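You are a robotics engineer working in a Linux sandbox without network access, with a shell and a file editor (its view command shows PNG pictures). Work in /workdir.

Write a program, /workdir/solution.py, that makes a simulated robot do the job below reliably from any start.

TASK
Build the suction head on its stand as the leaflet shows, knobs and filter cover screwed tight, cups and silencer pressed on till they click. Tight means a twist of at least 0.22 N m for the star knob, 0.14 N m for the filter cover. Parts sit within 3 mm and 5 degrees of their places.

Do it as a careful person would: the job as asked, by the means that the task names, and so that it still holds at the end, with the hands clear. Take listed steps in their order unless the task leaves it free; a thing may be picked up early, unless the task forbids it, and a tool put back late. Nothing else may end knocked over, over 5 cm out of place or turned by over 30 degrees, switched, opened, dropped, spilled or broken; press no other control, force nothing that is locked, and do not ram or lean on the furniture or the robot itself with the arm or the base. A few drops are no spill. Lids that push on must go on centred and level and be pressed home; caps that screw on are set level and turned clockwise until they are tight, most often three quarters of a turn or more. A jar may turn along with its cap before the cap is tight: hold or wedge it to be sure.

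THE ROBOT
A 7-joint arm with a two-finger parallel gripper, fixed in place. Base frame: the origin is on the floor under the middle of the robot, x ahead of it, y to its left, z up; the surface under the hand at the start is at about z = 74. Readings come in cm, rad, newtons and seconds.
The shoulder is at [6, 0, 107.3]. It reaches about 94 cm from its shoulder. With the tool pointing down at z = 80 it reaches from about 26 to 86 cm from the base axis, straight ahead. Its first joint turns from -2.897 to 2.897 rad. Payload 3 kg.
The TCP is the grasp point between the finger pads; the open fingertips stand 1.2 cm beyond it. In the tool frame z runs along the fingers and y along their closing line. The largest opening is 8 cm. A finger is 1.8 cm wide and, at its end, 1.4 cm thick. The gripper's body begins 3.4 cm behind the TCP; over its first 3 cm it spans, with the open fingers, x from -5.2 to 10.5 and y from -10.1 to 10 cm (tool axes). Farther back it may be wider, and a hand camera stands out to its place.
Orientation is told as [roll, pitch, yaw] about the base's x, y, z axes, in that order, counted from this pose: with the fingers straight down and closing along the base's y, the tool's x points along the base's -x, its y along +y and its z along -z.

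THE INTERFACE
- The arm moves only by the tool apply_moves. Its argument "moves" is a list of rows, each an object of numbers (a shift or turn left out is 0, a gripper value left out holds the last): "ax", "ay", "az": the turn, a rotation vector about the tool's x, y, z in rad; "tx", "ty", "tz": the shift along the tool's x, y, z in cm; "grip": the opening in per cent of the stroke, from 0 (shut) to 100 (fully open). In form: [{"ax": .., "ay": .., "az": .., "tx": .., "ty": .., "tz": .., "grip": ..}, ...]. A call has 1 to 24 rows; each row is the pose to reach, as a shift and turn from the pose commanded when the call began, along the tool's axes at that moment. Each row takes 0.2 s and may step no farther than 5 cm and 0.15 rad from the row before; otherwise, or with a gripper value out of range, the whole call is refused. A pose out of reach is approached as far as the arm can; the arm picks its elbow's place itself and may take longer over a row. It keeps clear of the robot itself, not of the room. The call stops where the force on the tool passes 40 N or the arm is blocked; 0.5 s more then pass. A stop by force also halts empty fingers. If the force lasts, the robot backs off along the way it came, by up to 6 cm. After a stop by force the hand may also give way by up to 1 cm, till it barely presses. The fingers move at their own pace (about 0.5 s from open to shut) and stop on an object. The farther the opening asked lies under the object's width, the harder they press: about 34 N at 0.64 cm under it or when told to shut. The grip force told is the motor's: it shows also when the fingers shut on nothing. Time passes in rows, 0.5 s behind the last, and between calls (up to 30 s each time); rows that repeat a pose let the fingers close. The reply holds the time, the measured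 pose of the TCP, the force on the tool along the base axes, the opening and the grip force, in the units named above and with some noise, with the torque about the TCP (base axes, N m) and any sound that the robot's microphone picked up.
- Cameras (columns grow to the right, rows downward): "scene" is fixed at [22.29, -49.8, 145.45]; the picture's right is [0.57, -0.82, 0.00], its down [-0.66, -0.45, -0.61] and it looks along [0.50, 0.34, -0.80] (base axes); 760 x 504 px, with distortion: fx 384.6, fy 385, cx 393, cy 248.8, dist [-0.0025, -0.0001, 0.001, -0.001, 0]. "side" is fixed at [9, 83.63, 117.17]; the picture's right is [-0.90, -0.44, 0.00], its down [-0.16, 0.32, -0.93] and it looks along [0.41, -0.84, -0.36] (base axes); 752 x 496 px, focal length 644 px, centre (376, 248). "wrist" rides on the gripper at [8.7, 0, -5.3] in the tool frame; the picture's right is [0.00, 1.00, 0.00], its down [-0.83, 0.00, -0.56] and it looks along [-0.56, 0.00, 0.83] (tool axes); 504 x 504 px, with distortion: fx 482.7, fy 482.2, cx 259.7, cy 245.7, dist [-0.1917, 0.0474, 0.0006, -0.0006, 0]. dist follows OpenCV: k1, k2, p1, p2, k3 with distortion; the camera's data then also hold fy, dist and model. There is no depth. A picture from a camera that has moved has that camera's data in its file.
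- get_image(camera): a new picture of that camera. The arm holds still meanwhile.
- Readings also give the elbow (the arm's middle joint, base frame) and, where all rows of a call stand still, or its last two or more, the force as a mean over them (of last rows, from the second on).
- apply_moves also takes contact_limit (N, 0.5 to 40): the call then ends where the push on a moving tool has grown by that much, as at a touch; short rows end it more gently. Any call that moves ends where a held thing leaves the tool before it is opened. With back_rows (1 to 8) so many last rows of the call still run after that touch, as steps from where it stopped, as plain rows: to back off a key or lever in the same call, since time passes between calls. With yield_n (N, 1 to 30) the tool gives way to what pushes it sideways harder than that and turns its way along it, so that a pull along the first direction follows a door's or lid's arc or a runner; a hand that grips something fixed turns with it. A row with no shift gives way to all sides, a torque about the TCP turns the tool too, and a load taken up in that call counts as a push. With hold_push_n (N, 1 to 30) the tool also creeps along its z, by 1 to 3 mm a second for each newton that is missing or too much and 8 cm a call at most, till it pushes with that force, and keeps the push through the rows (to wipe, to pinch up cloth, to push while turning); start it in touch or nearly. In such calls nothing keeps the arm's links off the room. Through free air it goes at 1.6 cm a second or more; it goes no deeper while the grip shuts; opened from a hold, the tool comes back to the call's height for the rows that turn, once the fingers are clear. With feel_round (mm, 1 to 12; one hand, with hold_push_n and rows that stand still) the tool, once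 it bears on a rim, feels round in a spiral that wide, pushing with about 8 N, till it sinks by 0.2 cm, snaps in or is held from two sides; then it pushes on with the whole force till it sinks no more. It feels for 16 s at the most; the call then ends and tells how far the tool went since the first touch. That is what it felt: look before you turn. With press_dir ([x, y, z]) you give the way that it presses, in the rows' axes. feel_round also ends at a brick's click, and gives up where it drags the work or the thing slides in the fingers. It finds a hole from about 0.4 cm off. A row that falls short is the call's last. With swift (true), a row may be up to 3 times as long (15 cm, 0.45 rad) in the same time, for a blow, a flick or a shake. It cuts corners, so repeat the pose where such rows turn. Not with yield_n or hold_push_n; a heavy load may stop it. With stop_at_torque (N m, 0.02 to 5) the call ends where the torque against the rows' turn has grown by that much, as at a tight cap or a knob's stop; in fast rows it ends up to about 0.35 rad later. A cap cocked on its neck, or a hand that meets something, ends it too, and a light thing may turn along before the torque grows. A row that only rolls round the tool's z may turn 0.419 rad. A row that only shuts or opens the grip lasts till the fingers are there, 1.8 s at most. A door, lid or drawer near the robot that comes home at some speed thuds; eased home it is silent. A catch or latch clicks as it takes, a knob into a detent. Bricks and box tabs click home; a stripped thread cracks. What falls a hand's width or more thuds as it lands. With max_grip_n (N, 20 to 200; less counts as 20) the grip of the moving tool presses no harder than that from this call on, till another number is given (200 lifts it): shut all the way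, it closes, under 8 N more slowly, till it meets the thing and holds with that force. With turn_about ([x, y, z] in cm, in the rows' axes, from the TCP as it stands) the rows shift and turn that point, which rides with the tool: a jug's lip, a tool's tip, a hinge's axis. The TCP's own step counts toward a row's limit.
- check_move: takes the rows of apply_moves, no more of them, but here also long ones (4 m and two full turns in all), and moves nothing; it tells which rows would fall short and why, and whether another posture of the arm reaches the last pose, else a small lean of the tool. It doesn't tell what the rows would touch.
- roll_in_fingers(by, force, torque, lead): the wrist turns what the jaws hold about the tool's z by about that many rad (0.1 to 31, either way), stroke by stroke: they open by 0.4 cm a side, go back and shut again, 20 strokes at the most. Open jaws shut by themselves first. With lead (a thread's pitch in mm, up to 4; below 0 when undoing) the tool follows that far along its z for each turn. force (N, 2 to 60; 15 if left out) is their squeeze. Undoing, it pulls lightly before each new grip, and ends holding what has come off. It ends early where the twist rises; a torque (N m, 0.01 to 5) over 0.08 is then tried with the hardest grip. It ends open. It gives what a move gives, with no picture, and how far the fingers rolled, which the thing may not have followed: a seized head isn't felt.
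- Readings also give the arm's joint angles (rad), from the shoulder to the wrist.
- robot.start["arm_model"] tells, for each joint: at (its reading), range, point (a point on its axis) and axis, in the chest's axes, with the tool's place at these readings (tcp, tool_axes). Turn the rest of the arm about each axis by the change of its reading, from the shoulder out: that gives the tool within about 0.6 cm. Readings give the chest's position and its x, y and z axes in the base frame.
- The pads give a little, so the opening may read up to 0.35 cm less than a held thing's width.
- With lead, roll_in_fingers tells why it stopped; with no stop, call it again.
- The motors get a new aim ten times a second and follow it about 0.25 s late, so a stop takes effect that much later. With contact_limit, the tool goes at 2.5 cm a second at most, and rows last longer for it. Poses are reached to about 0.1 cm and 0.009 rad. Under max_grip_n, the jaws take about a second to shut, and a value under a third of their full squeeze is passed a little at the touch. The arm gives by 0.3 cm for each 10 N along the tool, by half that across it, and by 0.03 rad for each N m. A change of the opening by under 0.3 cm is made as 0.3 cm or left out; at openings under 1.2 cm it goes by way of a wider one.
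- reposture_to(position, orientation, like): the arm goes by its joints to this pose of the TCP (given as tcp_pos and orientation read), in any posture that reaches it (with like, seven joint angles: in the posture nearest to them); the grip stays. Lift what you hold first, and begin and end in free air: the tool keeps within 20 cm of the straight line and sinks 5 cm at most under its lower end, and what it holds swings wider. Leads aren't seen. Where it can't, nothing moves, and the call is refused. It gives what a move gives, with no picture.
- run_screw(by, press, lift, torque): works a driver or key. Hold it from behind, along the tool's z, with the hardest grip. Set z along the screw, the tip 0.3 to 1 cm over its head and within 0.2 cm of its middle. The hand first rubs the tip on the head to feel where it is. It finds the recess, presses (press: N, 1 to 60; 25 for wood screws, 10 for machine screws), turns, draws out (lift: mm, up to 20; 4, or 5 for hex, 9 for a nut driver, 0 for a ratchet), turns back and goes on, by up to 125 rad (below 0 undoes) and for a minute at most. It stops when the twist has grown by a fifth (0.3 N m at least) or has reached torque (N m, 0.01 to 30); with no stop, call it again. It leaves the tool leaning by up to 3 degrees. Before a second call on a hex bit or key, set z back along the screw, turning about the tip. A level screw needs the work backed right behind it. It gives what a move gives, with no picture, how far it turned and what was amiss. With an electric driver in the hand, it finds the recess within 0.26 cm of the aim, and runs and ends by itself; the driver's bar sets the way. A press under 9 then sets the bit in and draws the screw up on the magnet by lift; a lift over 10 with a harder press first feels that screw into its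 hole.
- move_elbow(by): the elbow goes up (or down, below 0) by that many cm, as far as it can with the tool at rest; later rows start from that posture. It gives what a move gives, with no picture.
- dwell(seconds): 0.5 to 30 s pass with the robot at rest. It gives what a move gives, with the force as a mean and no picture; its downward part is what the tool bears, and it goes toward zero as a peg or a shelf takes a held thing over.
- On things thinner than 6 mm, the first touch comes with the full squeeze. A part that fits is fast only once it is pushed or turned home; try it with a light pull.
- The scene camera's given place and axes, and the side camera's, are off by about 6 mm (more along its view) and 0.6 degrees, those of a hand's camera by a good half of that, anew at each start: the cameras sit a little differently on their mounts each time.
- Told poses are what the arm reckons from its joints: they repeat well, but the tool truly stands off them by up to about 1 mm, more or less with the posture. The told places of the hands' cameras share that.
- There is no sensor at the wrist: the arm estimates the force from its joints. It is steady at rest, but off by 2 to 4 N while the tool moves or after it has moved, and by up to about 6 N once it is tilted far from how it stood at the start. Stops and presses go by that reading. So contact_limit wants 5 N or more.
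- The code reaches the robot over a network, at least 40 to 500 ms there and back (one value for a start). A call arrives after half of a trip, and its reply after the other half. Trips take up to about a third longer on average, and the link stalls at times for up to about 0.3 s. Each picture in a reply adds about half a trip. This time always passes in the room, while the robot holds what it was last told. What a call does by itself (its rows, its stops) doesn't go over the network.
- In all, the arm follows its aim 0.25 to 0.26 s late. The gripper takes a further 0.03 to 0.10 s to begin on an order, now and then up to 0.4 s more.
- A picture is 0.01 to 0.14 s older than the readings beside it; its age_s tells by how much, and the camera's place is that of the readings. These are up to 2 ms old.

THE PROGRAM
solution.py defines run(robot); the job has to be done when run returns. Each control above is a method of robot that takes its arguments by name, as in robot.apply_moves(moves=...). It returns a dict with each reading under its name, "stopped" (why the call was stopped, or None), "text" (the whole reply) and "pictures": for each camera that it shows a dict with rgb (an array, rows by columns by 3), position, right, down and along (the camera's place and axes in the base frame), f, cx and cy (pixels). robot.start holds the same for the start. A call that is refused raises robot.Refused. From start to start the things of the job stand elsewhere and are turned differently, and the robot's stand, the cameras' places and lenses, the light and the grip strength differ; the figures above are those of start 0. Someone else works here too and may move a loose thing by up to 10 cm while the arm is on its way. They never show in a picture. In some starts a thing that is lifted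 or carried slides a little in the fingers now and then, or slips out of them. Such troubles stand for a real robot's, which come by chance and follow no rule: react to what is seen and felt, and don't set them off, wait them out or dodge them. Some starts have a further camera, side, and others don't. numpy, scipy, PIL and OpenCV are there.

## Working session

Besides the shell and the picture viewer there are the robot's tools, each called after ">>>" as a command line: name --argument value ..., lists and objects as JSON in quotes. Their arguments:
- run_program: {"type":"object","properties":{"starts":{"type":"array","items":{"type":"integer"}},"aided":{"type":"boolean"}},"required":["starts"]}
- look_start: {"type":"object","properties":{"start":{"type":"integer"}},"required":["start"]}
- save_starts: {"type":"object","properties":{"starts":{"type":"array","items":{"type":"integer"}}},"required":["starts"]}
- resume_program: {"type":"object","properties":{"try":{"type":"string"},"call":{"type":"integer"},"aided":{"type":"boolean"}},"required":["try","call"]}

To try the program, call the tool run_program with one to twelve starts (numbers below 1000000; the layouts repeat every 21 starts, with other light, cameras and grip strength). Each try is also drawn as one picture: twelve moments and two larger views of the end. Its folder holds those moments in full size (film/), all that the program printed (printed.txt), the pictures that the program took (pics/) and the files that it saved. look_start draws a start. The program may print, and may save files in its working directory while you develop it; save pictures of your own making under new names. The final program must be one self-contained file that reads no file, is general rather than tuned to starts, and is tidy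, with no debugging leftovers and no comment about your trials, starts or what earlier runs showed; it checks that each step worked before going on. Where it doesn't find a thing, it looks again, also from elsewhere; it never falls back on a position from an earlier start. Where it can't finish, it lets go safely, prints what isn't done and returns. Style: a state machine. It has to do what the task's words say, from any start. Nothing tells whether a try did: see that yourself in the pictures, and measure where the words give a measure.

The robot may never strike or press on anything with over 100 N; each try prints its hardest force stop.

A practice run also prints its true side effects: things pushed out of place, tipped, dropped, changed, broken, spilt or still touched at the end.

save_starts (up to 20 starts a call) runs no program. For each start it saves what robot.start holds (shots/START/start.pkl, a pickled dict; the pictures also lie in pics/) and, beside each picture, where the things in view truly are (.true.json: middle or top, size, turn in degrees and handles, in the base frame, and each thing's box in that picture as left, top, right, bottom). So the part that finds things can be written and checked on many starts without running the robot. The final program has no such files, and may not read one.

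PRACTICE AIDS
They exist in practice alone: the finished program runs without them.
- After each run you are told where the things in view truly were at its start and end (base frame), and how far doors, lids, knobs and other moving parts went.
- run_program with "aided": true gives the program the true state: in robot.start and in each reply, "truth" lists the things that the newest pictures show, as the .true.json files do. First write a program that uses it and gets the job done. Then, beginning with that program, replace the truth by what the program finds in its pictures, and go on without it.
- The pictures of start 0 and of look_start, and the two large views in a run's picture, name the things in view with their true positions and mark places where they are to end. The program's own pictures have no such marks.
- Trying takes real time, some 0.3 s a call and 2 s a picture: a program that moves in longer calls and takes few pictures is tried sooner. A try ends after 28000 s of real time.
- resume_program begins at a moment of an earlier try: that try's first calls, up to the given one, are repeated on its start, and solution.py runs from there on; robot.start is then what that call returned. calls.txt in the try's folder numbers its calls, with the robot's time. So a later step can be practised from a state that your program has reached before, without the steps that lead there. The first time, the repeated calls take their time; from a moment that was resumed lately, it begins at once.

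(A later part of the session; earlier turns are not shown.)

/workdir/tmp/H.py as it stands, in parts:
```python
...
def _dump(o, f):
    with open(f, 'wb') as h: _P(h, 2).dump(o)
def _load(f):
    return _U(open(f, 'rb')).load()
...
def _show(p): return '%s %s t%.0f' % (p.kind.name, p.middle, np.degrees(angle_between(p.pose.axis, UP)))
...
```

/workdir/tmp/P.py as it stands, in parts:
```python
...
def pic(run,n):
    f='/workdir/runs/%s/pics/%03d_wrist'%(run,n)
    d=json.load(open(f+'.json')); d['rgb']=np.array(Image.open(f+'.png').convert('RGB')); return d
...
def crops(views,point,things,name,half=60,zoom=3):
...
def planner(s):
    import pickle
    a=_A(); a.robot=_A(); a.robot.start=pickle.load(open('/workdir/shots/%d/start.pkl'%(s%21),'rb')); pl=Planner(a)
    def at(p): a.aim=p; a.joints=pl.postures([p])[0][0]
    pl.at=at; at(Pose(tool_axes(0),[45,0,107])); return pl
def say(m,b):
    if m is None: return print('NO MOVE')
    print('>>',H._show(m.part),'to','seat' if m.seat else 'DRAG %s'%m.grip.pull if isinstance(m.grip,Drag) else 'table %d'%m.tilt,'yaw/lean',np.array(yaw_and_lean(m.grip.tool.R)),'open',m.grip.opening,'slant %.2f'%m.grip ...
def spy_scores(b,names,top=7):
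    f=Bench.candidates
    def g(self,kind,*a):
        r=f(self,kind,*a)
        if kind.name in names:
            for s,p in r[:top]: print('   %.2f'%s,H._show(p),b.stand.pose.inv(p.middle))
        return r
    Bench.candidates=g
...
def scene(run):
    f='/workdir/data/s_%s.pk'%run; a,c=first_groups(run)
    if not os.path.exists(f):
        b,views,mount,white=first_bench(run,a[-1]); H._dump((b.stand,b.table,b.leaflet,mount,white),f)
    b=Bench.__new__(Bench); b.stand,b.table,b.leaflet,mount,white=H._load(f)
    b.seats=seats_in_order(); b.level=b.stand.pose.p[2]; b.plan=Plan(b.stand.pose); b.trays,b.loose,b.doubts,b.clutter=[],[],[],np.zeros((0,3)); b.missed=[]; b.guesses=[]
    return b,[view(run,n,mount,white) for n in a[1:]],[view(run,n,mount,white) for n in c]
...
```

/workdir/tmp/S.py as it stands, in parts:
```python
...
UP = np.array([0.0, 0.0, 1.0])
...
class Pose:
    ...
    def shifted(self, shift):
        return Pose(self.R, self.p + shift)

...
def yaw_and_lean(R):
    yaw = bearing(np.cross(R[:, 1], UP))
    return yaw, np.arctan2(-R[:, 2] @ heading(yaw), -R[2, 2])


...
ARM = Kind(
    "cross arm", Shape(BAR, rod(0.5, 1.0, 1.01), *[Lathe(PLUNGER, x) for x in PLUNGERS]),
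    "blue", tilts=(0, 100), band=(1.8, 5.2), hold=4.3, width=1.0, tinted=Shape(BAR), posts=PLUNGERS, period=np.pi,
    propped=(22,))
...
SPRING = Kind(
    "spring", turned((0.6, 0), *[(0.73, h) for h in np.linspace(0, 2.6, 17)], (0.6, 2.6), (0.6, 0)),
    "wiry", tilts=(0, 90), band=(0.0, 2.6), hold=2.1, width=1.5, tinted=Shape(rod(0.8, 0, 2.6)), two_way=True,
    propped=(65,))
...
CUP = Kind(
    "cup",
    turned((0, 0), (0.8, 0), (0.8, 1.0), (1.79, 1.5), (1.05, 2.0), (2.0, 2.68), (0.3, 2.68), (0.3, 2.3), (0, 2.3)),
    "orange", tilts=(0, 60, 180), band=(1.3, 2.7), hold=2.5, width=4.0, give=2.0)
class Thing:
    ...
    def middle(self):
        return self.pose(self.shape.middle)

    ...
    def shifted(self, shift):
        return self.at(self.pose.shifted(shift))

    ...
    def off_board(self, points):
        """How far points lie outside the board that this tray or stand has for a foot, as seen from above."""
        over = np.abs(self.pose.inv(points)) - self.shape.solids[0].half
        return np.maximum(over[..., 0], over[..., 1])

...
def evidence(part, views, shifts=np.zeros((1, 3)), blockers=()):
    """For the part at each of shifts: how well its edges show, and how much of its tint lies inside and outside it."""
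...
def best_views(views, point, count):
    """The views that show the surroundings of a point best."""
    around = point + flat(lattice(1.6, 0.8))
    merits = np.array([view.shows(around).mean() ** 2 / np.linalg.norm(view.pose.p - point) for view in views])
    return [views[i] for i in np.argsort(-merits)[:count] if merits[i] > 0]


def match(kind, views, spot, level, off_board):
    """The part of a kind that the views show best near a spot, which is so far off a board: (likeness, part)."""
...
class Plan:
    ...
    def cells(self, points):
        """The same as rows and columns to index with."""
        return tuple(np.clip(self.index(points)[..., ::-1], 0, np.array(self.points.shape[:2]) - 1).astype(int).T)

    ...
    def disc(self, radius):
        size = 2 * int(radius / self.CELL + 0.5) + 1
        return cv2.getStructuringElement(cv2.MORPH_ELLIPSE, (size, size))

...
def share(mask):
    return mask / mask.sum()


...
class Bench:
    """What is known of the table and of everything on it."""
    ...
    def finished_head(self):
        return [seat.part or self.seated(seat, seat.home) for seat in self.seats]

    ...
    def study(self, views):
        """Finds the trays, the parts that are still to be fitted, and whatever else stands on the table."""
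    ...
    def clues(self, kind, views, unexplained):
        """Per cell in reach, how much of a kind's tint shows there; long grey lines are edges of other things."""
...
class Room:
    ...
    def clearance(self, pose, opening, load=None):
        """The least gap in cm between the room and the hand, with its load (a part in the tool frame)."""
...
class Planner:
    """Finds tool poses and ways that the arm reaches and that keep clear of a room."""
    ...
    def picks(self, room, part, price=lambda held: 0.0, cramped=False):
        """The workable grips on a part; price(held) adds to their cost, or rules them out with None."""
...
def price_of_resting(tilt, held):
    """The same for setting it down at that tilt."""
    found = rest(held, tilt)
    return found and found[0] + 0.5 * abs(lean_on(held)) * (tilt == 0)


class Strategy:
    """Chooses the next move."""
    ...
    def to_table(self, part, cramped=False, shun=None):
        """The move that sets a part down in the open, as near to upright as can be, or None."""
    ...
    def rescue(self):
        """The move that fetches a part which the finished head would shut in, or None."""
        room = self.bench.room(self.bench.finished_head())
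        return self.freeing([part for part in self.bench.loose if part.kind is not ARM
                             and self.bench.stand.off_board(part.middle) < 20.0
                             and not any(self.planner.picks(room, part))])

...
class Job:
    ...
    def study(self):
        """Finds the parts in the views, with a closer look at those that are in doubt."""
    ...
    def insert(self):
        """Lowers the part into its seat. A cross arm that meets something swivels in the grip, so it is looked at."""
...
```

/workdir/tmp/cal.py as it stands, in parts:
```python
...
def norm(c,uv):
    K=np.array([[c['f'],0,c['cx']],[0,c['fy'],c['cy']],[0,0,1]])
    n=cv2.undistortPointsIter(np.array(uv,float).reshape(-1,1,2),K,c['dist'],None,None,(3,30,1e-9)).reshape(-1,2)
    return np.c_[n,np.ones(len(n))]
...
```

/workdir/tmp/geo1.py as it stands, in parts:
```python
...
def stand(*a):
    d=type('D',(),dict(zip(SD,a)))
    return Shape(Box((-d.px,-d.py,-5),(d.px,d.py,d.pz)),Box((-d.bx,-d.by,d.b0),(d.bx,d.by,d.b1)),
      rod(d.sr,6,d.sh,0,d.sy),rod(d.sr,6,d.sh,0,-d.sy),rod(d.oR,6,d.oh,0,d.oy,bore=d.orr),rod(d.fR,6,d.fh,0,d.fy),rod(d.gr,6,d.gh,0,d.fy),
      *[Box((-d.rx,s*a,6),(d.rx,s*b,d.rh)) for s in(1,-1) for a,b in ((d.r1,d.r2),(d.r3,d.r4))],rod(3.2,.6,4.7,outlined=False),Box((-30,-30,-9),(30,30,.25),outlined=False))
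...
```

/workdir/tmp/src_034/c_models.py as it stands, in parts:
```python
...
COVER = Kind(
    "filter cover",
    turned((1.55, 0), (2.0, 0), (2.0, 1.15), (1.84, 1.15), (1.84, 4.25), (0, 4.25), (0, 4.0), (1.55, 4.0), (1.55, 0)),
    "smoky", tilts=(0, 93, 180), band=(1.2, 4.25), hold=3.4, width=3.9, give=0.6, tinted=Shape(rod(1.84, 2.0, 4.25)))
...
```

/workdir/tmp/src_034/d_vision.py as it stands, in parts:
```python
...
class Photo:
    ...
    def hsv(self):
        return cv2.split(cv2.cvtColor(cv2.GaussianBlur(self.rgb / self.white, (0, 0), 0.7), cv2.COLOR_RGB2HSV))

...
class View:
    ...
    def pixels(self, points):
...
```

```bash
cd /workdir; cat > tmp/z2.py <<'E'
import sys,time; sys.path.insert(0,'/workdir/tmp')
from P import *
run=sys.argv[1]
t=time.time()
b,views,close=scene(run)
print('white',H._load('/workdir/data/s_%s.pk'%run)[-1],time.time()-t)
spy_scores(b,sys.argv[2].split(','))
b.study(views+close)
for p in b.loose: print(H._show(p),'guess' if p in b.guesses else '')
H._dump((b.loose,b.trays,b.clutter),'/workdir/tmp/z2_%s.pk'%run)
pt=np.array(eval(sys.argv[3]))
crops(best_views(views+close,pt,5),pt,[p for p in b.loose if np.linalg.norm(p.middle-pt)<6],'/workdir/tmp/%s.png'%sys.argv[4],45,3)
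print(time.time()-t)
E
(python3 tmp/z2.py 036_start5016 "filter cover" "[64.45,4.43,76]" a > tmp/o1.txt 2>&1 &  python3 tmp/z2.py 036_start5018 spring "[47.9,-7.9,76.3]" b > tmp/o2.txt 2>&1; wait); cat tmp/o1.txt tmp/o2.txt; cat src/d_vision.py | sed -n 1,130p
```

```text
white [141.5 144.  134.5] 6.979531526565552
   0.26 filter cover [27.58 46.75 76.95] t93 [-8.49 37.5   2.95]
   0.23 filter cover [37.93 57.18 76.95] t93 [ 6.21 37.56  2.95]
   0.18 filter cover [31.77 51.35 76.95] t93 [-2.27 37.79  2.95]
   0.11 filter cover [59.66 71.93 75.95] t93 [32.   32.61  1.95]
   0.10 filter cover [60.53 72.28 75.95] t93 [32.87 32.24  1.95]
   0.10 filter cover [11.1  57.49 75.95] t93 [-12.54  56.75   1.95]
   0.10 filter cover [40.7  45.28 76.95] t93 [-0.25 27.18  2.95]
cup [33.34 63.32 75.34] t0 
cup [37.41 24.14 75.34] t0 
cup [25.61 56.23 75.35] t0 
cup [46.37 22.67 75.34] t0 
cross arm [ 79.09 -16.15  77.08] t0 
cross arm [76.05 13.01 77.08] t0 
ejector [51.83  9.68 76.08] t0 
collar [41.27 68.43 74.5 ] t0 
collar [48.97 15.2  74.5 ] t0 
collar [27.39 32.75 74.5 ] t0 
spring [20.4  47.35 75.3 ] t0 
collar [31.94 44.67 75.5 ] t0 
silencer [90.22 14.79 75.39] t64 
star knob [91.07 -8.49 75.22] t0 
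filter element [87.78  2.99 76.5 ] t0 
spring [59.4  47.93 75.3 ] t0 
spring [24.65 45.84 76.3 ] t0 
star knob [65.38 15.25 75.23] t0 
spring [56.7  34.73 74.73] t90 
55.128093957901
white [132. 141. 131.] 6.5334694385528564
   0.75 spring [48.01 -7.91 76.3 ] t0 [-3.07 -3.9   2.3 ]
   0.74 spring [66.35 27.61 75.3 ] t0 [15.29 31.62  1.3 ]
   0.72 spring [40.61 -6.96 75.3 ] t0 [-10.47  -2.94   1.3 ]
   0.64 spring [63.57 13.12 74.73] t90 [12.51 17.12  0.73]
   0.40 spring [49.99 -8.76 75.73] t90 [-1.09 -4.75  1.73]
   0.38 spring [ 49.21 -31.61  75.29] t0 [ -1.88 -27.59   1.3 ]
cup [45.93  6.85 75.33] t0 
cup [66.89 43.87 75.34] t0 
cup [53.91  9.67 75.35] t0 
cross arm [ 68.46 -34.47  77.08] t0 
cross arm [ 54.61 -19.29  77.09] t0 
cup [39.86 36.82 75.48] t60 
collar [65.65 12.56 74.5 ] t0 
collar [65.53 -0.87 74.5 ] t0 
silencer [ 31.75 -29.62  75.18] t180 
collar [35.61 25.87 75.07] t90 
star knob [ 33.65 -51.79  75.22] t0 
ejector [ 54.72 -14.35  75.09] t90 
star knob [ 45.17 -56.71  75.23] t0 
spring [48.01 -7.91 76.3 ] t0 
collar [56.25 16.69 75.5 ] t0 
spring [66.35 27.61 75.3 ] t0 
spring [40.61 -6.96 75.3 ] t0 
filter cover [ 41.76 -25.82  76.13] t0 
spring [63.57 13.12 74.73] t90 
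filter element [ 48.94 -31.74  75.5 ] t0 
43.914589643478394
# ---------------------------------------------------------------- pictures

LEAST_LIKENESS = 0.4
LEAST_GUESS = 0.3               # a likeness that is worth a try while no better part is found
COLOURS = {  # the range of hue, and that of saturation
    "blue": (205, 232, 0.42, 2.0), "orange": (3, 29, 0.5, 2.0), "golden": (33, 63, 0.24, 2.0),
    "green": (95, 170, 0.27, 2.0), "smoky": (175, 228, 0.075, 0.42)}


def within(x, low, high, soft):
    """1 where x lies between low and high, falling to 0 over soft."""
    return np.clip(np.minimum(x - low, high - x) / soft + 0.5, 0.0, 1.0)


def sample(image, uv, method=cv2.INTER_LINEAR):
    """The image at pixels uv, an array of any shape by 2."""
    pixels = uv.reshape(-1, 2).astype(np.float32)
    padded = np.resize(pixels, (-(-len(pixels) // 256) or 1, 256, 2))
    values = cv2.remap(image, padded, None, method)
    return values.reshape(-1, *image.shape[2:])[:len(pixels)].reshape(*uv.shape[:-1], *image.shape[2:])


def lattice(reach, step):
    """Offsets in a plane within reach of the origin, the nearest first."""
    ticks = np.arange(-int(reach / step), int(reach / step) + 1) * step
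    offsets = np.stack(np.meshgrid(ticks, ticks), -1).reshape(-1, 2)
    lengths = np.linalg.norm(offsets, axis=1)
    return offsets[np.argsort(lengths, kind="stable")[:(lengths <= reach).sum()]]


class Photo:
    """A picture's pixels and what is worked out from them; white is the colour of the bare table."""

    def __init__(self, rgb, white):
        self.rgb = np.asarray(rgb, np.uint8)
        self.white = np.float32(np.median(self.rgb, (0, 1)) if white is None else white)

    @functools.lru_cache(1)
    def hsv(self):
        return cv2.split(cv2.cvtColor(cv2.GaussianBlur(self.rgb / self.white, (0, 0), 0.7), cv2.COLOR_RGB2HSV))

    @functools.lru_cache(4)
    def slopes(self):
        tone = np.sqrt(self.rgb / self.white + 0.03) * 256
        return cv2.Scharr(tone, -1, 1, 0) / 32, cv2.Scharr(tone, -1, 0, 1) / 32

    @functools.lru_cache(6)
    def grain(self):
        """Cosine and sine of twice the edges' direction, scaled from 0 on plain ground to 1 on a clear edge."""
        du, dv = self.slopes()
        mean = np.full((1, 3), 1 / 3)
        x, y = (cv2.GaussianBlur(cv2.transform(image, mean), (0, 0), 0.7) for image in (du * du - dv * dv, 2 * du * dv))
        scale = cv2.magnitude(x, y) + 12.0
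        return cv2.merge([x / scale, y / scale])

    def busy(self):
        return np.float16(cv2.GaussianBlur(cv2.magnitude(*cv2.split(self.grain())), (0, 0), 1.0))

    def bare(self):
        """A mask of the wide stretches of plain grey."""
        plain = ((self.busy < 0.45) & (self.hsv()[1] < 0.13)).astype(np.uint8)
        plain = cv2.morphologyEx(plain, cv2.MORPH_OPEN, np.ones((9, 9)))
        _, labels, stats, _ = cv2.connectedComponentsWithStats(plain)
        return plain & (stats[:, 4] > 6000)[labels]

    @functools.lru_cache(8)
    def tint(self, name):
        """How well each pixel suits a kind of surface, from 0 to 1."""
        hue, saturation, value = self.hsv()
        if name in COLOURS:
            low, high, least, most = COLOURS[name]
            return within(hue, low, high, 6) * within(saturation, least, most, min(0.6 * least, 0.15))
        grey = within(saturation, -1, 0.2, 0.1)
        if name == "dark":
            return grey * within(value, -1, 0.8, 0.45)
        if name == "pale":
            return grey * (0.15 + 0.85 * within(value / cv2.blur(value, (71, 71)), 1.15, 9, 0.2))
        detail = cv2.GaussianBlur(np.abs(value - cv2.GaussianBlur(value, (0, 0), 1.6)), (0, 0), 1.3)
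        return grey * within(detail, 0.028, 9, 0.025)


class View:
    """A photo and the camera that took it."""

    def __init__(self, picture, mount=Pose(), white=None, hand=None):
        axes = np.stack([picture["right"], picture["down"], picture["along"]], 1)
        self.told = Pose(Rotation.from_matrix(axes).as_matrix(), picture["position"])
        self.pose = self.told @ mount
        self.focal = np.array([picture["f"], picture.get("fy", picture["f"])])
        self.middle = np.array([picture["cx"], picture["cy"]])
        self.lens = np.array(picture.get("dist", np.zeros(5)), float)
        self.photo = Photo(picture["rgb"], white)
        self.open = cv2.erode(1 - self.cover([hand] if hand else []), np.ones((7, 7)), borderValue=0)

    def cover(self, things):
        """A mask of the pixels that the things take up."""
        mask = np.zeros(self.photo.rgb.shape[:2], np.uint8)
        for thing in things:
            for hull in thing.shape.hulls():
                cv2.fillConvexPoly(mask, cv2.convexHull(self.pixels(thing.pose(hull)).astype(np.int32)), 1)
        return mask

    def without(self, things):
        """The same view, blind to what lies on or behind the things."""
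        rest = copy.copy(self)
        rest.open = self.open & cv2.erode(1 - self.cover(things), np.ones((5, 5)))
        return rest

    def traced(self, things):
        """A mask of the pixels on and next to the things' edges."""
        mask = np.zeros_like(self.open)
        for thing in things:
            points, tangents = thing.edges(self.pose.p)
            strokes = self.pixels(np.stack([points - 0.3 * tangents, points + 0.3 * tangents], 1))
            cv2.polylines(mask, np.round(strokes).astype(np.int32), False, 1, 8)
        return mask

    def pixels(self, points):
        local = self.pose.inv(points)
        x, y = np.moveaxis(np.clip(local[..., :2] / np.maximum(local[..., 2:], 0.1), -1.5, 1.5), -1, 0)
        k1, k2, p1, p2, k3 = self.lens
        r2 = x * x + y * y
        gain = 1 + r2 * (k1 + r2 * (k2 + r2 * k3))
        bent = [x * gain + 2 * p1 * x * y + p2 * (r2 + 2 * x * x), y * gain + 2 * p2 * x * y + p1 * (r2 + 2 * y * y)]
        return np.stack(bent, -1) * self.focal + self.middle

    def shows(self, points, blockers=()):
        """Which points are in the picture, and behind neither the fingers nor the blockers."""
```

View /workdir/tmp/a.png

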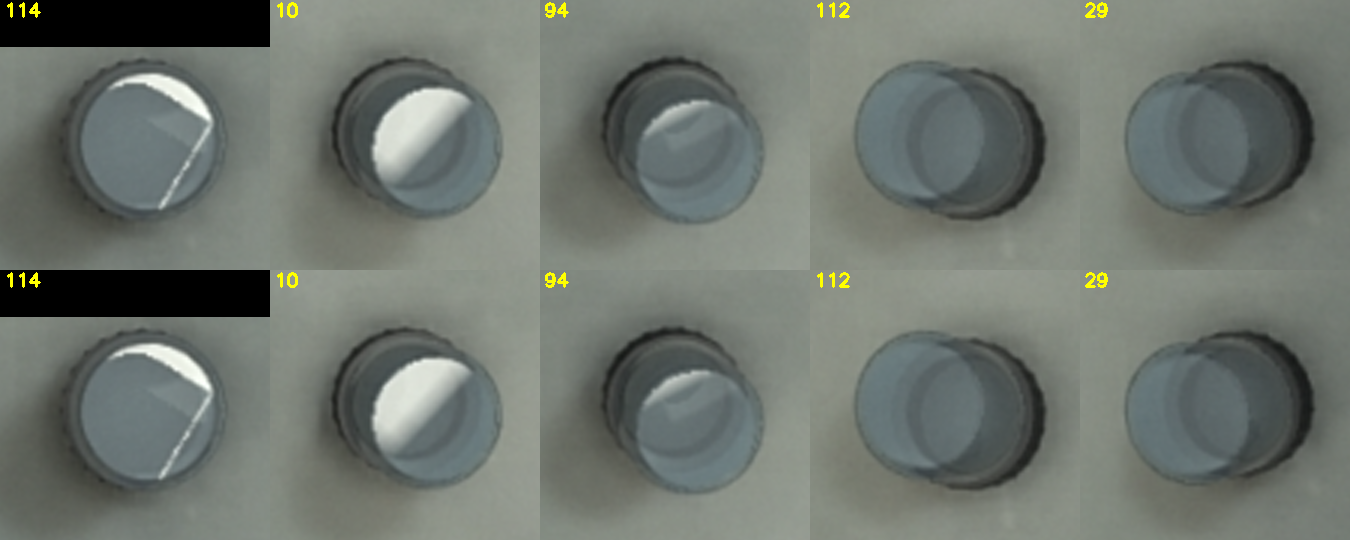

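```bash
cd /workdir; cat > tmp/z3.py <<'E'
import sys,time; sys.path.insert(0,'/workdir/tmp')
from P import *
run='036_start5016'
b,views,close=scene(run)
pt=np.array([64.45,4.43,76.13])
for v in best_views(views,pt,5):
    h,s,val=v.photo.hsv(); u=v.pixels(pt+[0,0,1.5]).astype(int); sl=np.s_[u[1]-6:u[1]+7,u[0]-6:u[0]+7]
    u2=v.pixels(pt+[0,-4,-2]).astype(int); s2=np.s_[u2[1]-4:u2[1]+5,u2[0]-4:u2[0]+5]
    print(v.n,np.median(h[sl]),np.median(s[sl]),np.median(val[sl]),np.median(v.photo.rgb[sl],(0,1)),'table',np.median(h[s2]),np.median(s[s2]),np.median(v.photo.rgb[s2],(0,1)))
sc,p=match(COVER,best_views(views,pt,4),pt*[1,1,0]+74*UP,74.0,10); print(sc,H._show(p),evidence(p,best_views(views,pt,4)))
E
python3 tmp/z3.py; sed -n 130,260p src/d_vision.py | grep -n "def table_colour" -A14; grep -n "COVER" src/c_models.py
```

```text
10 219.2309 0.045824274 1.3927776 [188. 194. 188.] table 172.72917 0.03271708 [132. 139. 129.]
29 210.20593 0.16208765 0.7630353 [ 91. 101. 103.] table 159.07819 0.028920654 [134. 140. 130.]
12 210.75557 0.1596863 0.7844221 [ 93. 103. 105.] table 162.75647 0.031978283 [136. 143. 132.]
32 208.98564 0.16553532 0.8023171 [ 95. 106. 108.] table 189.57697 0.05226003 [112. 119. 112.]
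0.7265535110599419 filter cover [64.46  4.58 76.13] t0 [[0.67]
 [0.91]
 [0.04]]
96:def table_colour(stand, views):
97-    """The colour of the table round the stand."""
98-    ring = stand.pose([[x, y, 0.0] for x in range(-16, 17) for y in range(-20, 21) if abs(x) > 7])
99-    return np.median([np.median(sample(view.photo.rgb, view.pixels(ring[view.shows(ring)])), 0) for view in views], 0)
100-
101-
102-def blobs(mask, least=4):
103-    """The middles of the mask's patches, largest first."""
104-    _, _, stats, middles = cv2.connectedComponentsWithStats(mask.astype(np.uint8))
105-    return [middles[i] for i in 1 + np.argsort(-stats[1:, 4]) if stats[i, 4] >= least]
106-
107-
108-def stand_guess(view):
109-    """The best match for the stand round any brass spot in the picture: (score, pose)."""
110-    hue, saturation, value = view.photo.hsv()
71:COVER = Kind(
194:            Seat(COVER, None, 0.0, SPIGOT, 10.8, 7.43, BEAM_TOP, twist=0.14),
```

```bash
cd /workdir; cat > tmp/z4.py <<'E'
import sys,time; sys.path.insert(0,'/workdir/tmp')
from P import *
run='036_start5016'
b,views,close=scene(run)
pt=np.array([64.45,4.43,76.13])
f=Bench.candidates
def g(self,kind,count,views,unexplained,doubtful):
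    if kind is not COVER: return [] if kind not in (ARM,CUP) else f(self,kind,count,views,unexplained,doubtful)
    plan=self.plan; raw=self.clues(kind,views,unexplained)
    c=cv2.GaussianBlur(cv2.filter2D(raw*(1-0.85*doubtful),-1,share(plan.disc(1.7))),(0,0),1.0)
    i=plan.cells(pt[None]); print('clue at cover',c[i],'doubt',doubtful[i],'max',c.max())
    im=np.dstack([raw,c,doubtful*0.5]); Image.fromarray((cv2.resize(np.clip(im,0,1).astype(np.float32),None,fx=3,fy=3)*255).astype(np.uint8)).save('/workdir/tmp/a.png')
    sys.exit()
Bench.candidates=g
b.study(views+close)
E
python3 tmp/z4.py
cat > tmp/z5.py <<'E'
import sys,time; sys.path.insert(0,'/workdir/tmp')
from P import *
run='036_start5018'
b,views,close=scene(run)
b.loose,b.trays,b.clutter=H._load('/workdir/tmp/z2_%s.pk'%run)
pl=planner(5018); st=Strategy(pl,b)
room=b.room(b.finished_head())
for p in b.loose:
    if p.kind is not ARM and b.stand.off_board(p.middle)<20: print(H._show(p),'free' if any(pl.picks(room,p)) else 'SHUT IN')
t=time.time(); say(st.rescue(),b); print(time.time()-t)
E
python3 tmp/z5.py; grep ">>" runs/034_start146/log.txt | head -12;  grep ">>" runs/033_start125/log.txt | head -12
```

```text
clue at cover [0.83] doubt [0] max 0.9450057040419841
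cup [45.93  6.85 75.33] t0 SHUT IN
cup [53.91  9.67 75.35] t0 free
collar [65.65 12.56 74.5 ] t0 free
collar [65.53 -0.87 74.5 ] t0 free
silencer [ 31.75 -29.62  75.18] t180 free
ejector [ 54.72 -14.35  75.09] t90 SHUT IN
spring [48.01 -7.91 76.3 ] t0 SHUT IN
collar [56.25 16.69 75.5 ] t0 free
spring [40.61 -6.96 75.3 ] t0 SHUT IN
filter cover [ 41.76 -25.82  76.13] t0 free
spring [63.57 13.12 74.73] t90 free
>> cup [45.93  6.85 75.33] t0 to table 0 yaw/lean [-0.  -0.3] open 5.4 slant 0.00 at [-5.14 10.87  1.34] tool [45.93  6.85 76.79]
16.342925786972046
  83  165.6   >> cup [45.78  6.87 75.35] t0 to table 0 yaw/lean [-0.18 -0.3 ] open 5.4 slant 0.00 skew -0.00 at [-5.14 10.88  1.35]
  98  224.6   >> spring [40.44 -6.93 75.31] t0 to table 0 yaw/lean [-0.26  0.15] open 2.9 slant 0.00 skew 0.00 at [-10.47  -2.92   1.3 ]
 113  266.0   >> cross arm [ 54.47 -19.22  77.09] t0 to table 0 yaw/lean [-0.03  0.  ] open 2.4 slant 0.00 skew -0.00 at [  3.56 -15.21   3.09]
 128  305.7   >> ejector [ 54.59 -14.33  75.11] t90 to DRAG [ 3.92 -6.97  0.  ] yaw/lean [-0.39  0.85] open 0.0 slant 0.42 skew -0.92 at [  3.67 -10.32   1.1 ]
 202  453.5   >> ejector [ 54.58 -14.31  75.11] t90 to DRAG [ 4.   -6.93  0.  ] yaw/lean [-0.39  0.85] open 0.0 slant 0.42 skew -0.91 at [  3.67 -10.29   1.1 ]
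 279  617.7   >> ejector [ 55.42 -16.87  75.11] t90 to table 90 yaw/lean [-1.79  0.6 ] open 3.6 slant 0.00 skew 0.00 at [  4.51 -12.85   1.1 ]
 295  672.0   >> spring [47.85 -7.88 76.31] t0 to table 0 yaw/lean [ 0.1  -0.31] open 2.8 slant 0.13 skew -0.18 at [-3.07 -3.87  2.3 ]
 310  731.8   >> ejector [ 56.51 -21.62  75.1 ] t90 to table 0 yaw/lean [ 2.62 -0.3 ] open 3.0 slant 0.00 skew -0.00 at [  5.6  -17.61   1.1 ]
 327  775.4   >> ejector [ 37.04 -18.9   76.09] t0 to seat yaw/lean [1.33 0.  ] open 3.6 slant 0.00 skew 0.00 at [-13.87 -14.9    2.08]
 348  819.6   >> filter element [ 48.8  -31.65  75.51] t0 to seat yaw/lean [-1.65  0.  ] open 3.4 slant 0.00 skew -0.00 at [ -2.1  -27.64   1.51]
 367  855.2   >> filter cover [ 41.66 -25.75  76.14] t0 to seat yaw/lean [-0.52  0.  ] open 5.3 slant 0.00 skew 0.00 at [ -9.25 -21.74   2.13]
 469 1017.0   >> silencer [ 31.62 -29.53  75.18] t180 to table 90 yaw/lean [-1.15  0.92] open 3.2 slant 0.00 skew 0.00 at [-19.28 -25.53   1.18]
  79  176.3   >> cup [45.76  6.91 75.39] t0 to table 0 yaw/lean [ 0.01 -0.3 ] open 5.4 slant 0.00 skew -0.00 at [-5.16 10.89  1.34]
  94  238.1   >> cross arm [ 54.51 -19.2   77.13] t0 to table 0 yaw/lean [-0.13  0.  ] open 2.4 slant 0.00 skew 0.00 at [  3.59 -15.23   3.08]
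 109  287.8   >> ejector [ 54.59 -14.29  75.16] t90 to table 0 yaw/lean [-1.55  0.92] open 3.6 slant 0.00 skew 0.00 at [  3.67 -10.32   1.11]
 125  338.4   >> spring [47.81 -7.84 76.35] t0 to table 0 yaw/lean [ 0.1  -0.31] open 2.7 slant 0.15 skew -0.18 at [-3.11 -3.87  2.3 ]
 195  518.0   >> spring [40.45 -6.87 75.35] t0 to table 0 yaw/lean [0.19 0.  ] open 2.9 slant 0.00 skew -0.00 at [-10.47  -2.9    1.3 ]
 210  578.5   >> spring [47.86 -7.85 76.35] t0 to table 0 yaw/lean [-2.93  0.9 ] open 2.9 slant -0.44 skew 0.02 at [-3.06 -3.87  2.3 ]
 226  642.4   >> ejector [ 56.47 -24.73  76.14] t0 to seat yaw/lean [-0.11  0.  ] open 3.6 slant 0.00 skew 0.00 at [  5.55 -20.76   2.09]
 245  684.2   >> filter element [ 48.84 -31.6   75.55] t0 to seat yaw/lean [-1.57  0.  ] open 3.4 slant 0.00 skew -0.00 at [ -2.08 -27.63   1.5 ]
 264  720.8   >> filter cover [ 41.67 -25.69  76.18] t0 to seat yaw/lean [-0.53  0.  ] open 5.3 slant 0.00 skew 0.00 at [ -9.26 -21.71   2.13]
 344  869.9   >> silencer [ 31.68 -29.49  75.23] t180 to table 90 yaw/lean [-1.25  0.92] open 3.2 slant 0.00 skew -0.00 at [-19.25 -25.52   1.18]
 360  908.5   >> silencer [ 40.21 -25.11  74.95] t90 to table 0 yaw/lean [-0.54  0.85] open 3.2 slant 0.00 skew 0.00 at [-10.72 -21.13   0.9 ]
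 375  942.2   >> silencer [ 40.24 -25.27  75.23] t0 to seat yaw/lean [-0.62  0.  ] open 3.2 slant 0.00 skew 0.00 at [-10.69 -21.3    1.18]
```

View /workdir/tmp/a.png

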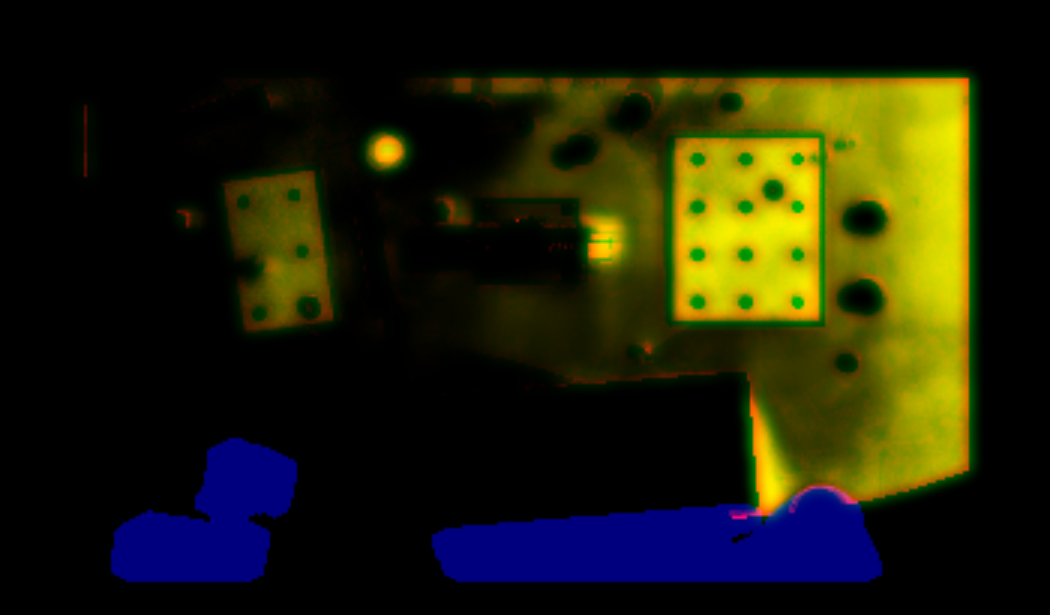

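```bash
cd /workdir; cat > tmp/z6.py <<'E'
import sys,time; sys.path.insert(0,'/workdir/tmp')
from P import *
run='036_start5018'
b,views,close=scene(run)
b.loose,b.trays,b.clutter=H._load('/workdir/tmp/z2_%s.pk'%run)
pl=planner(5018); st=Strategy(pl,b)
gone=[[45.93,6.85],[40.61,-6.96],[54.72,-14.35]]
b.loose=[p for p in b.loose if min(np.linalg.norm(p.middle[:2]-g) for g in gone)>1]
sp=[p for p in b.loose if np.linalg.norm(p.middle[:2]-[48,-7.9])<1][0]
cg=Planner.cramped_grips
def spy(self,part,room):
    r=cg(self,part,room); g=r[0][1]
    print('   flaws %.2f'%(r[0][0]/10),'yaw/lean',np.array(yaw_and_lean(g.tool.R)),'bite %.2f play %.2f'%(g.bite,g.play),'clear %.2f'%min(room.clearance(*s) for s in g.way),'rest',price_of_resting(0,g.held),flush=True); return r
Planner.cramped_grips=spy
for seed in range(int(sys.argv[1]),int(sys.argv[1])+4):
    pl.random=np.random.default_rng(seed); t=time.time(); say(st.to_table(sp,True),b); print(time.time()-t)
E
(python3 tmp/z6.py 0 > tmp/o1.txt 2>&1 &  python3 tmp/z6.py 10 > tmp/o2.txt 2>&1; wait); cat tmp/o1.txt tmp/o2.txt; cat > tmp/z7.py <<'E'
import sys; sys.path.insert(0,'/workdir/tmp')
from P import *
run='036_start5018'
ims=[cv2.putText(pic(run,n)['rgb'].copy(),str(n),(5,25),0,.8,(255,255,0),2) for n in (103,121,139,154,158,176)]
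Image.fromarray(np.vstack([np.hstack(ims[:3]),np.hstack(ims[3:])])).save('/workdir/tmp/b.png')
E
python3 tmp/z7.py
```

```text
   flaws 0.33 yaw/lean [ 0.15 -0.66] bite 0.11 play 0.32 clear 0.38 rest 0.9901509840238509
>> spring [48.01 -7.91 76.3 ] t0 to table 0 yaw/lean [ 0.11 -0.58] open 2.1 slant 0.63 at [-3.07 -3.9   2.3 ] tool [47.12 -8.02 77.47]
47.52052640914917
   flaws 0.23 yaw/lean [-2.95  1.02] bite 0.18 play 0.72 clear 0.42 rest 0.9474601635986021
>> spring [48.01 -7.91 76.3 ] t0 to table 0 yaw/lean [-2.93  1.01] open 2.9 slant -0.34 at [-3.07 -3.9   2.3 ] tool [47.23 -8.08 77.15]
49.861008644104004
   flaws 0.16 yaw/lean [ 0.1  -0.31] bite 0.05 play 0.42 clear 0.40 rest 0.15428917754938215
>> spring [48.01 -7.91 76.3 ] t0 to table 0 yaw/lean [ 0.1  -0.31] open 2.7 slant 0.20 at [-3.07 -3.9   2.3 ] tool [47.16 -8.   77.79]
50.450231075286865
   flaws 0.22 yaw/lean [-2.95  1.01] bite 0.28 play 0.70 clear 0.43 rest 0.9466873736490748
>> spring [48.01 -7.91 76.3 ] t0 to table 0 yaw/lean [-2.95  1.01] open 2.9 slant -0.32 at [-3.07 -3.9   2.3 ] tool [47.27 -8.06 77.09]
46.6347541809082
   flaws 0.18 yaw/lean [-3.04  0.31] bite 0.05 play 0.42 clear 0.40 rest 0.15177411561360982
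>> spring [48.01 -7.91 76.3 ] t0 to table 0 yaw/lean [-3.04  0.31] open 2.7 slant 0.04 at [-3.07 -3.9   2.3 ] tool [47.14 -8.   77.79]
43.134546995162964
   flaws 0.16 yaw/lean [ 0.1  -0.31] bite 0.05 play 0.42 clear 0.38 rest 0.1534150636611151
>> spring [48.01 -7.91 76.3 ] t0 to table 0 yaw/lean [ 0.1  -0.31] open 2.7 slant 0.16 at [-3.07 -3.9   2.3 ] tool [47.16 -8.   77.83]
42.15359950065613
   flaws 0.16 yaw/lean [ 0.1  -0.31] bite 0.05 play 0.44 clear 0.38 rest 0.15495513807432368
>> spring [48.01 -7.91 76.3 ] t0 to table 0 yaw/lean [ 0.1  -0.31] open 2.7 slant 0.14 at [-3.07 -3.9   2.3 ] tool [47.16 -8.   77.83]
44.36213040351868
   flaws 0.16 yaw/lean [ 0.1  -0.31] bite 0.05 play 0.43 clear 0.38 rest 0.1535852908266267
>> spring [48.01 -7.91 76.3 ] t0 to table 0 yaw/lean [ 0.1  -0.31] open 2.7 slant 0.10 at [-3.07 -3.9   2.3 ] tool [47.16 -8.   77.83]
47.35813760757446
```

View /workdir/tmp/b.png

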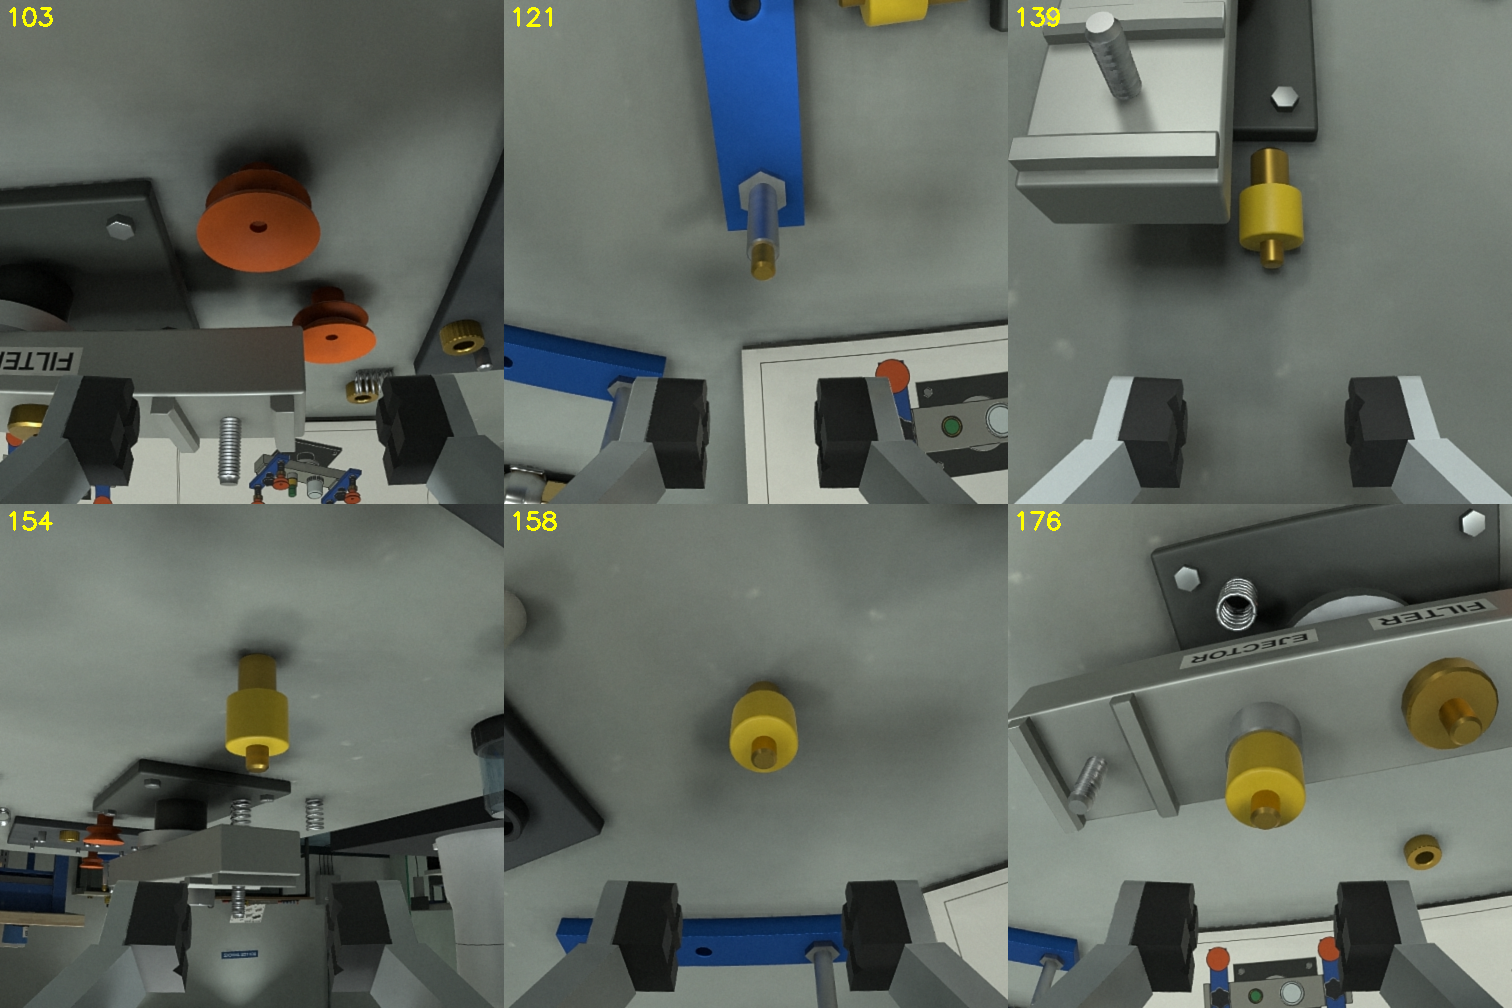

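```bash
cd /workdir; awk 'NR>1{d=$2-p; if(d>12) print $0, "gap", d} {p=$2}' runs/036_start5018/calls.txt | head -40; cat > tmp/z6.py <<'E'
import sys,time; sys.path.insert(0,'/workdir/tmp')
from P import *
run='036_start5018'
b,views,close=scene(run)
b.loose,b.trays,b.clutter=H._load('/workdir/tmp/z2_%s.pk'%run)
pl=planner(5018); st=Strategy(pl,b)
gone=[[45.93,6.85],[54.61,-19.29],[54.72,-14.35]]
b.loose=[p for p in b.loose if min(np.linalg.norm(p.middle[:2]-g) for g in gone)>1]
sp=[p for p in b.loose if np.linalg.norm(p.middle[:2]-[48,-7.9])<1][0]
cg=Planner.cramped_grips
def spy(self,part,room):
    r=cg(self,part,room); g=r[0][1]
    print('   flaws %.2f'%(r[0][0]/10),'yaw/lean',np.array(yaw_and_lean(g.tool.R)),'bite %.2f play %.2f'%(g.bite,g.play),'clear %.2f'%min(room.clearance(*s) for s in g.way),'rest',price_of_resting(0,g.held),flush=True); return r
Planner.cramped_grips=spy
room=b.room(b.finished_head())
if sys.argv[1]=='0':
  for dx in (-.15,0,.15):
    for dy in (-.15,0,.15):
      print(dx,dy,[any(pl.picks(room,p.shifted([dx,dy,0]))) for p in b.loose if p.kind is SPRING and p.middle[0]<50],flush=True)
else:
  for seed in range(2):
    pl.random=np.random.default_rng(seed); t=time.time(); say(st.to_table(sp,True),b); print(time.time()-t)
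E
(python3 tmp/z6.py 0 > tmp/o1.txt 2>&1 &  python3 tmp/z6.py 10 > tmp/o2.txt 2>&1; wait); cat tmp/o1.txt tmp/o2.txt
```

```text
59 123.1 s apply_moves gap 36
84 199.0 s apply_moves gap 34.2
99 250.0 s apply_moves gap 26
114 293.7 s apply_moves gap 16.8
131 361.0 s apply_moves gap 35.5
514 1121.4 s apply_moves gap 12.8
549 1201.1 s apply_moves gap 16.2
564 1239.9 s apply_moves gap 13.9
615 1377.3 s apply_moves gap 34.2
661 1444.8 s apply_moves gap 14.5
670 1492.1 s apply_moves gap 35.4
717 1560.6 s apply_moves gap 13.9
726 1607.8 s apply_moves gap 35.4
773 1677.5 s apply_moves gap 12.9
782 1724.8 s apply_moves gap 35.5
829 1795.5 s apply_moves gap 14.7
838 1842.8 s apply_moves gap 35.4
885 1911.4 s apply_moves gap 13.7
894 1958.8 s apply_moves gap 35.4
941 2026.5 s apply_moves gap 13.2
950 2074.9 s apply_moves gap 35.4
1006 2184.3 s apply_moves gap 35.4
1062 2296.9 s apply_moves gap 35.4
-0.15 -0.15 [False, False]
-0.15 0 [False, False]
-0.15 0.15 [False, False]
0 -0.15 [False, False]
0 0 [False, False]
0 0.15 [False, False]
0.15 -0.15 [False, False]
0.15 0 [False, False]
0.15 0.15 [False, False]
   flaws 0.23 yaw/lean [-2.83  1.03] bite 0.20 play 0.74 clear 0.43 rest 0.956303530067419
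NO MOVE
47.722206830978394
   flaws 0.23 yaw/lean [-2.83  1.02] bite 0.17 play 0.73 clear 0.44 rest 0.9514959974967754
NO MOVE
46.62957954406738
```

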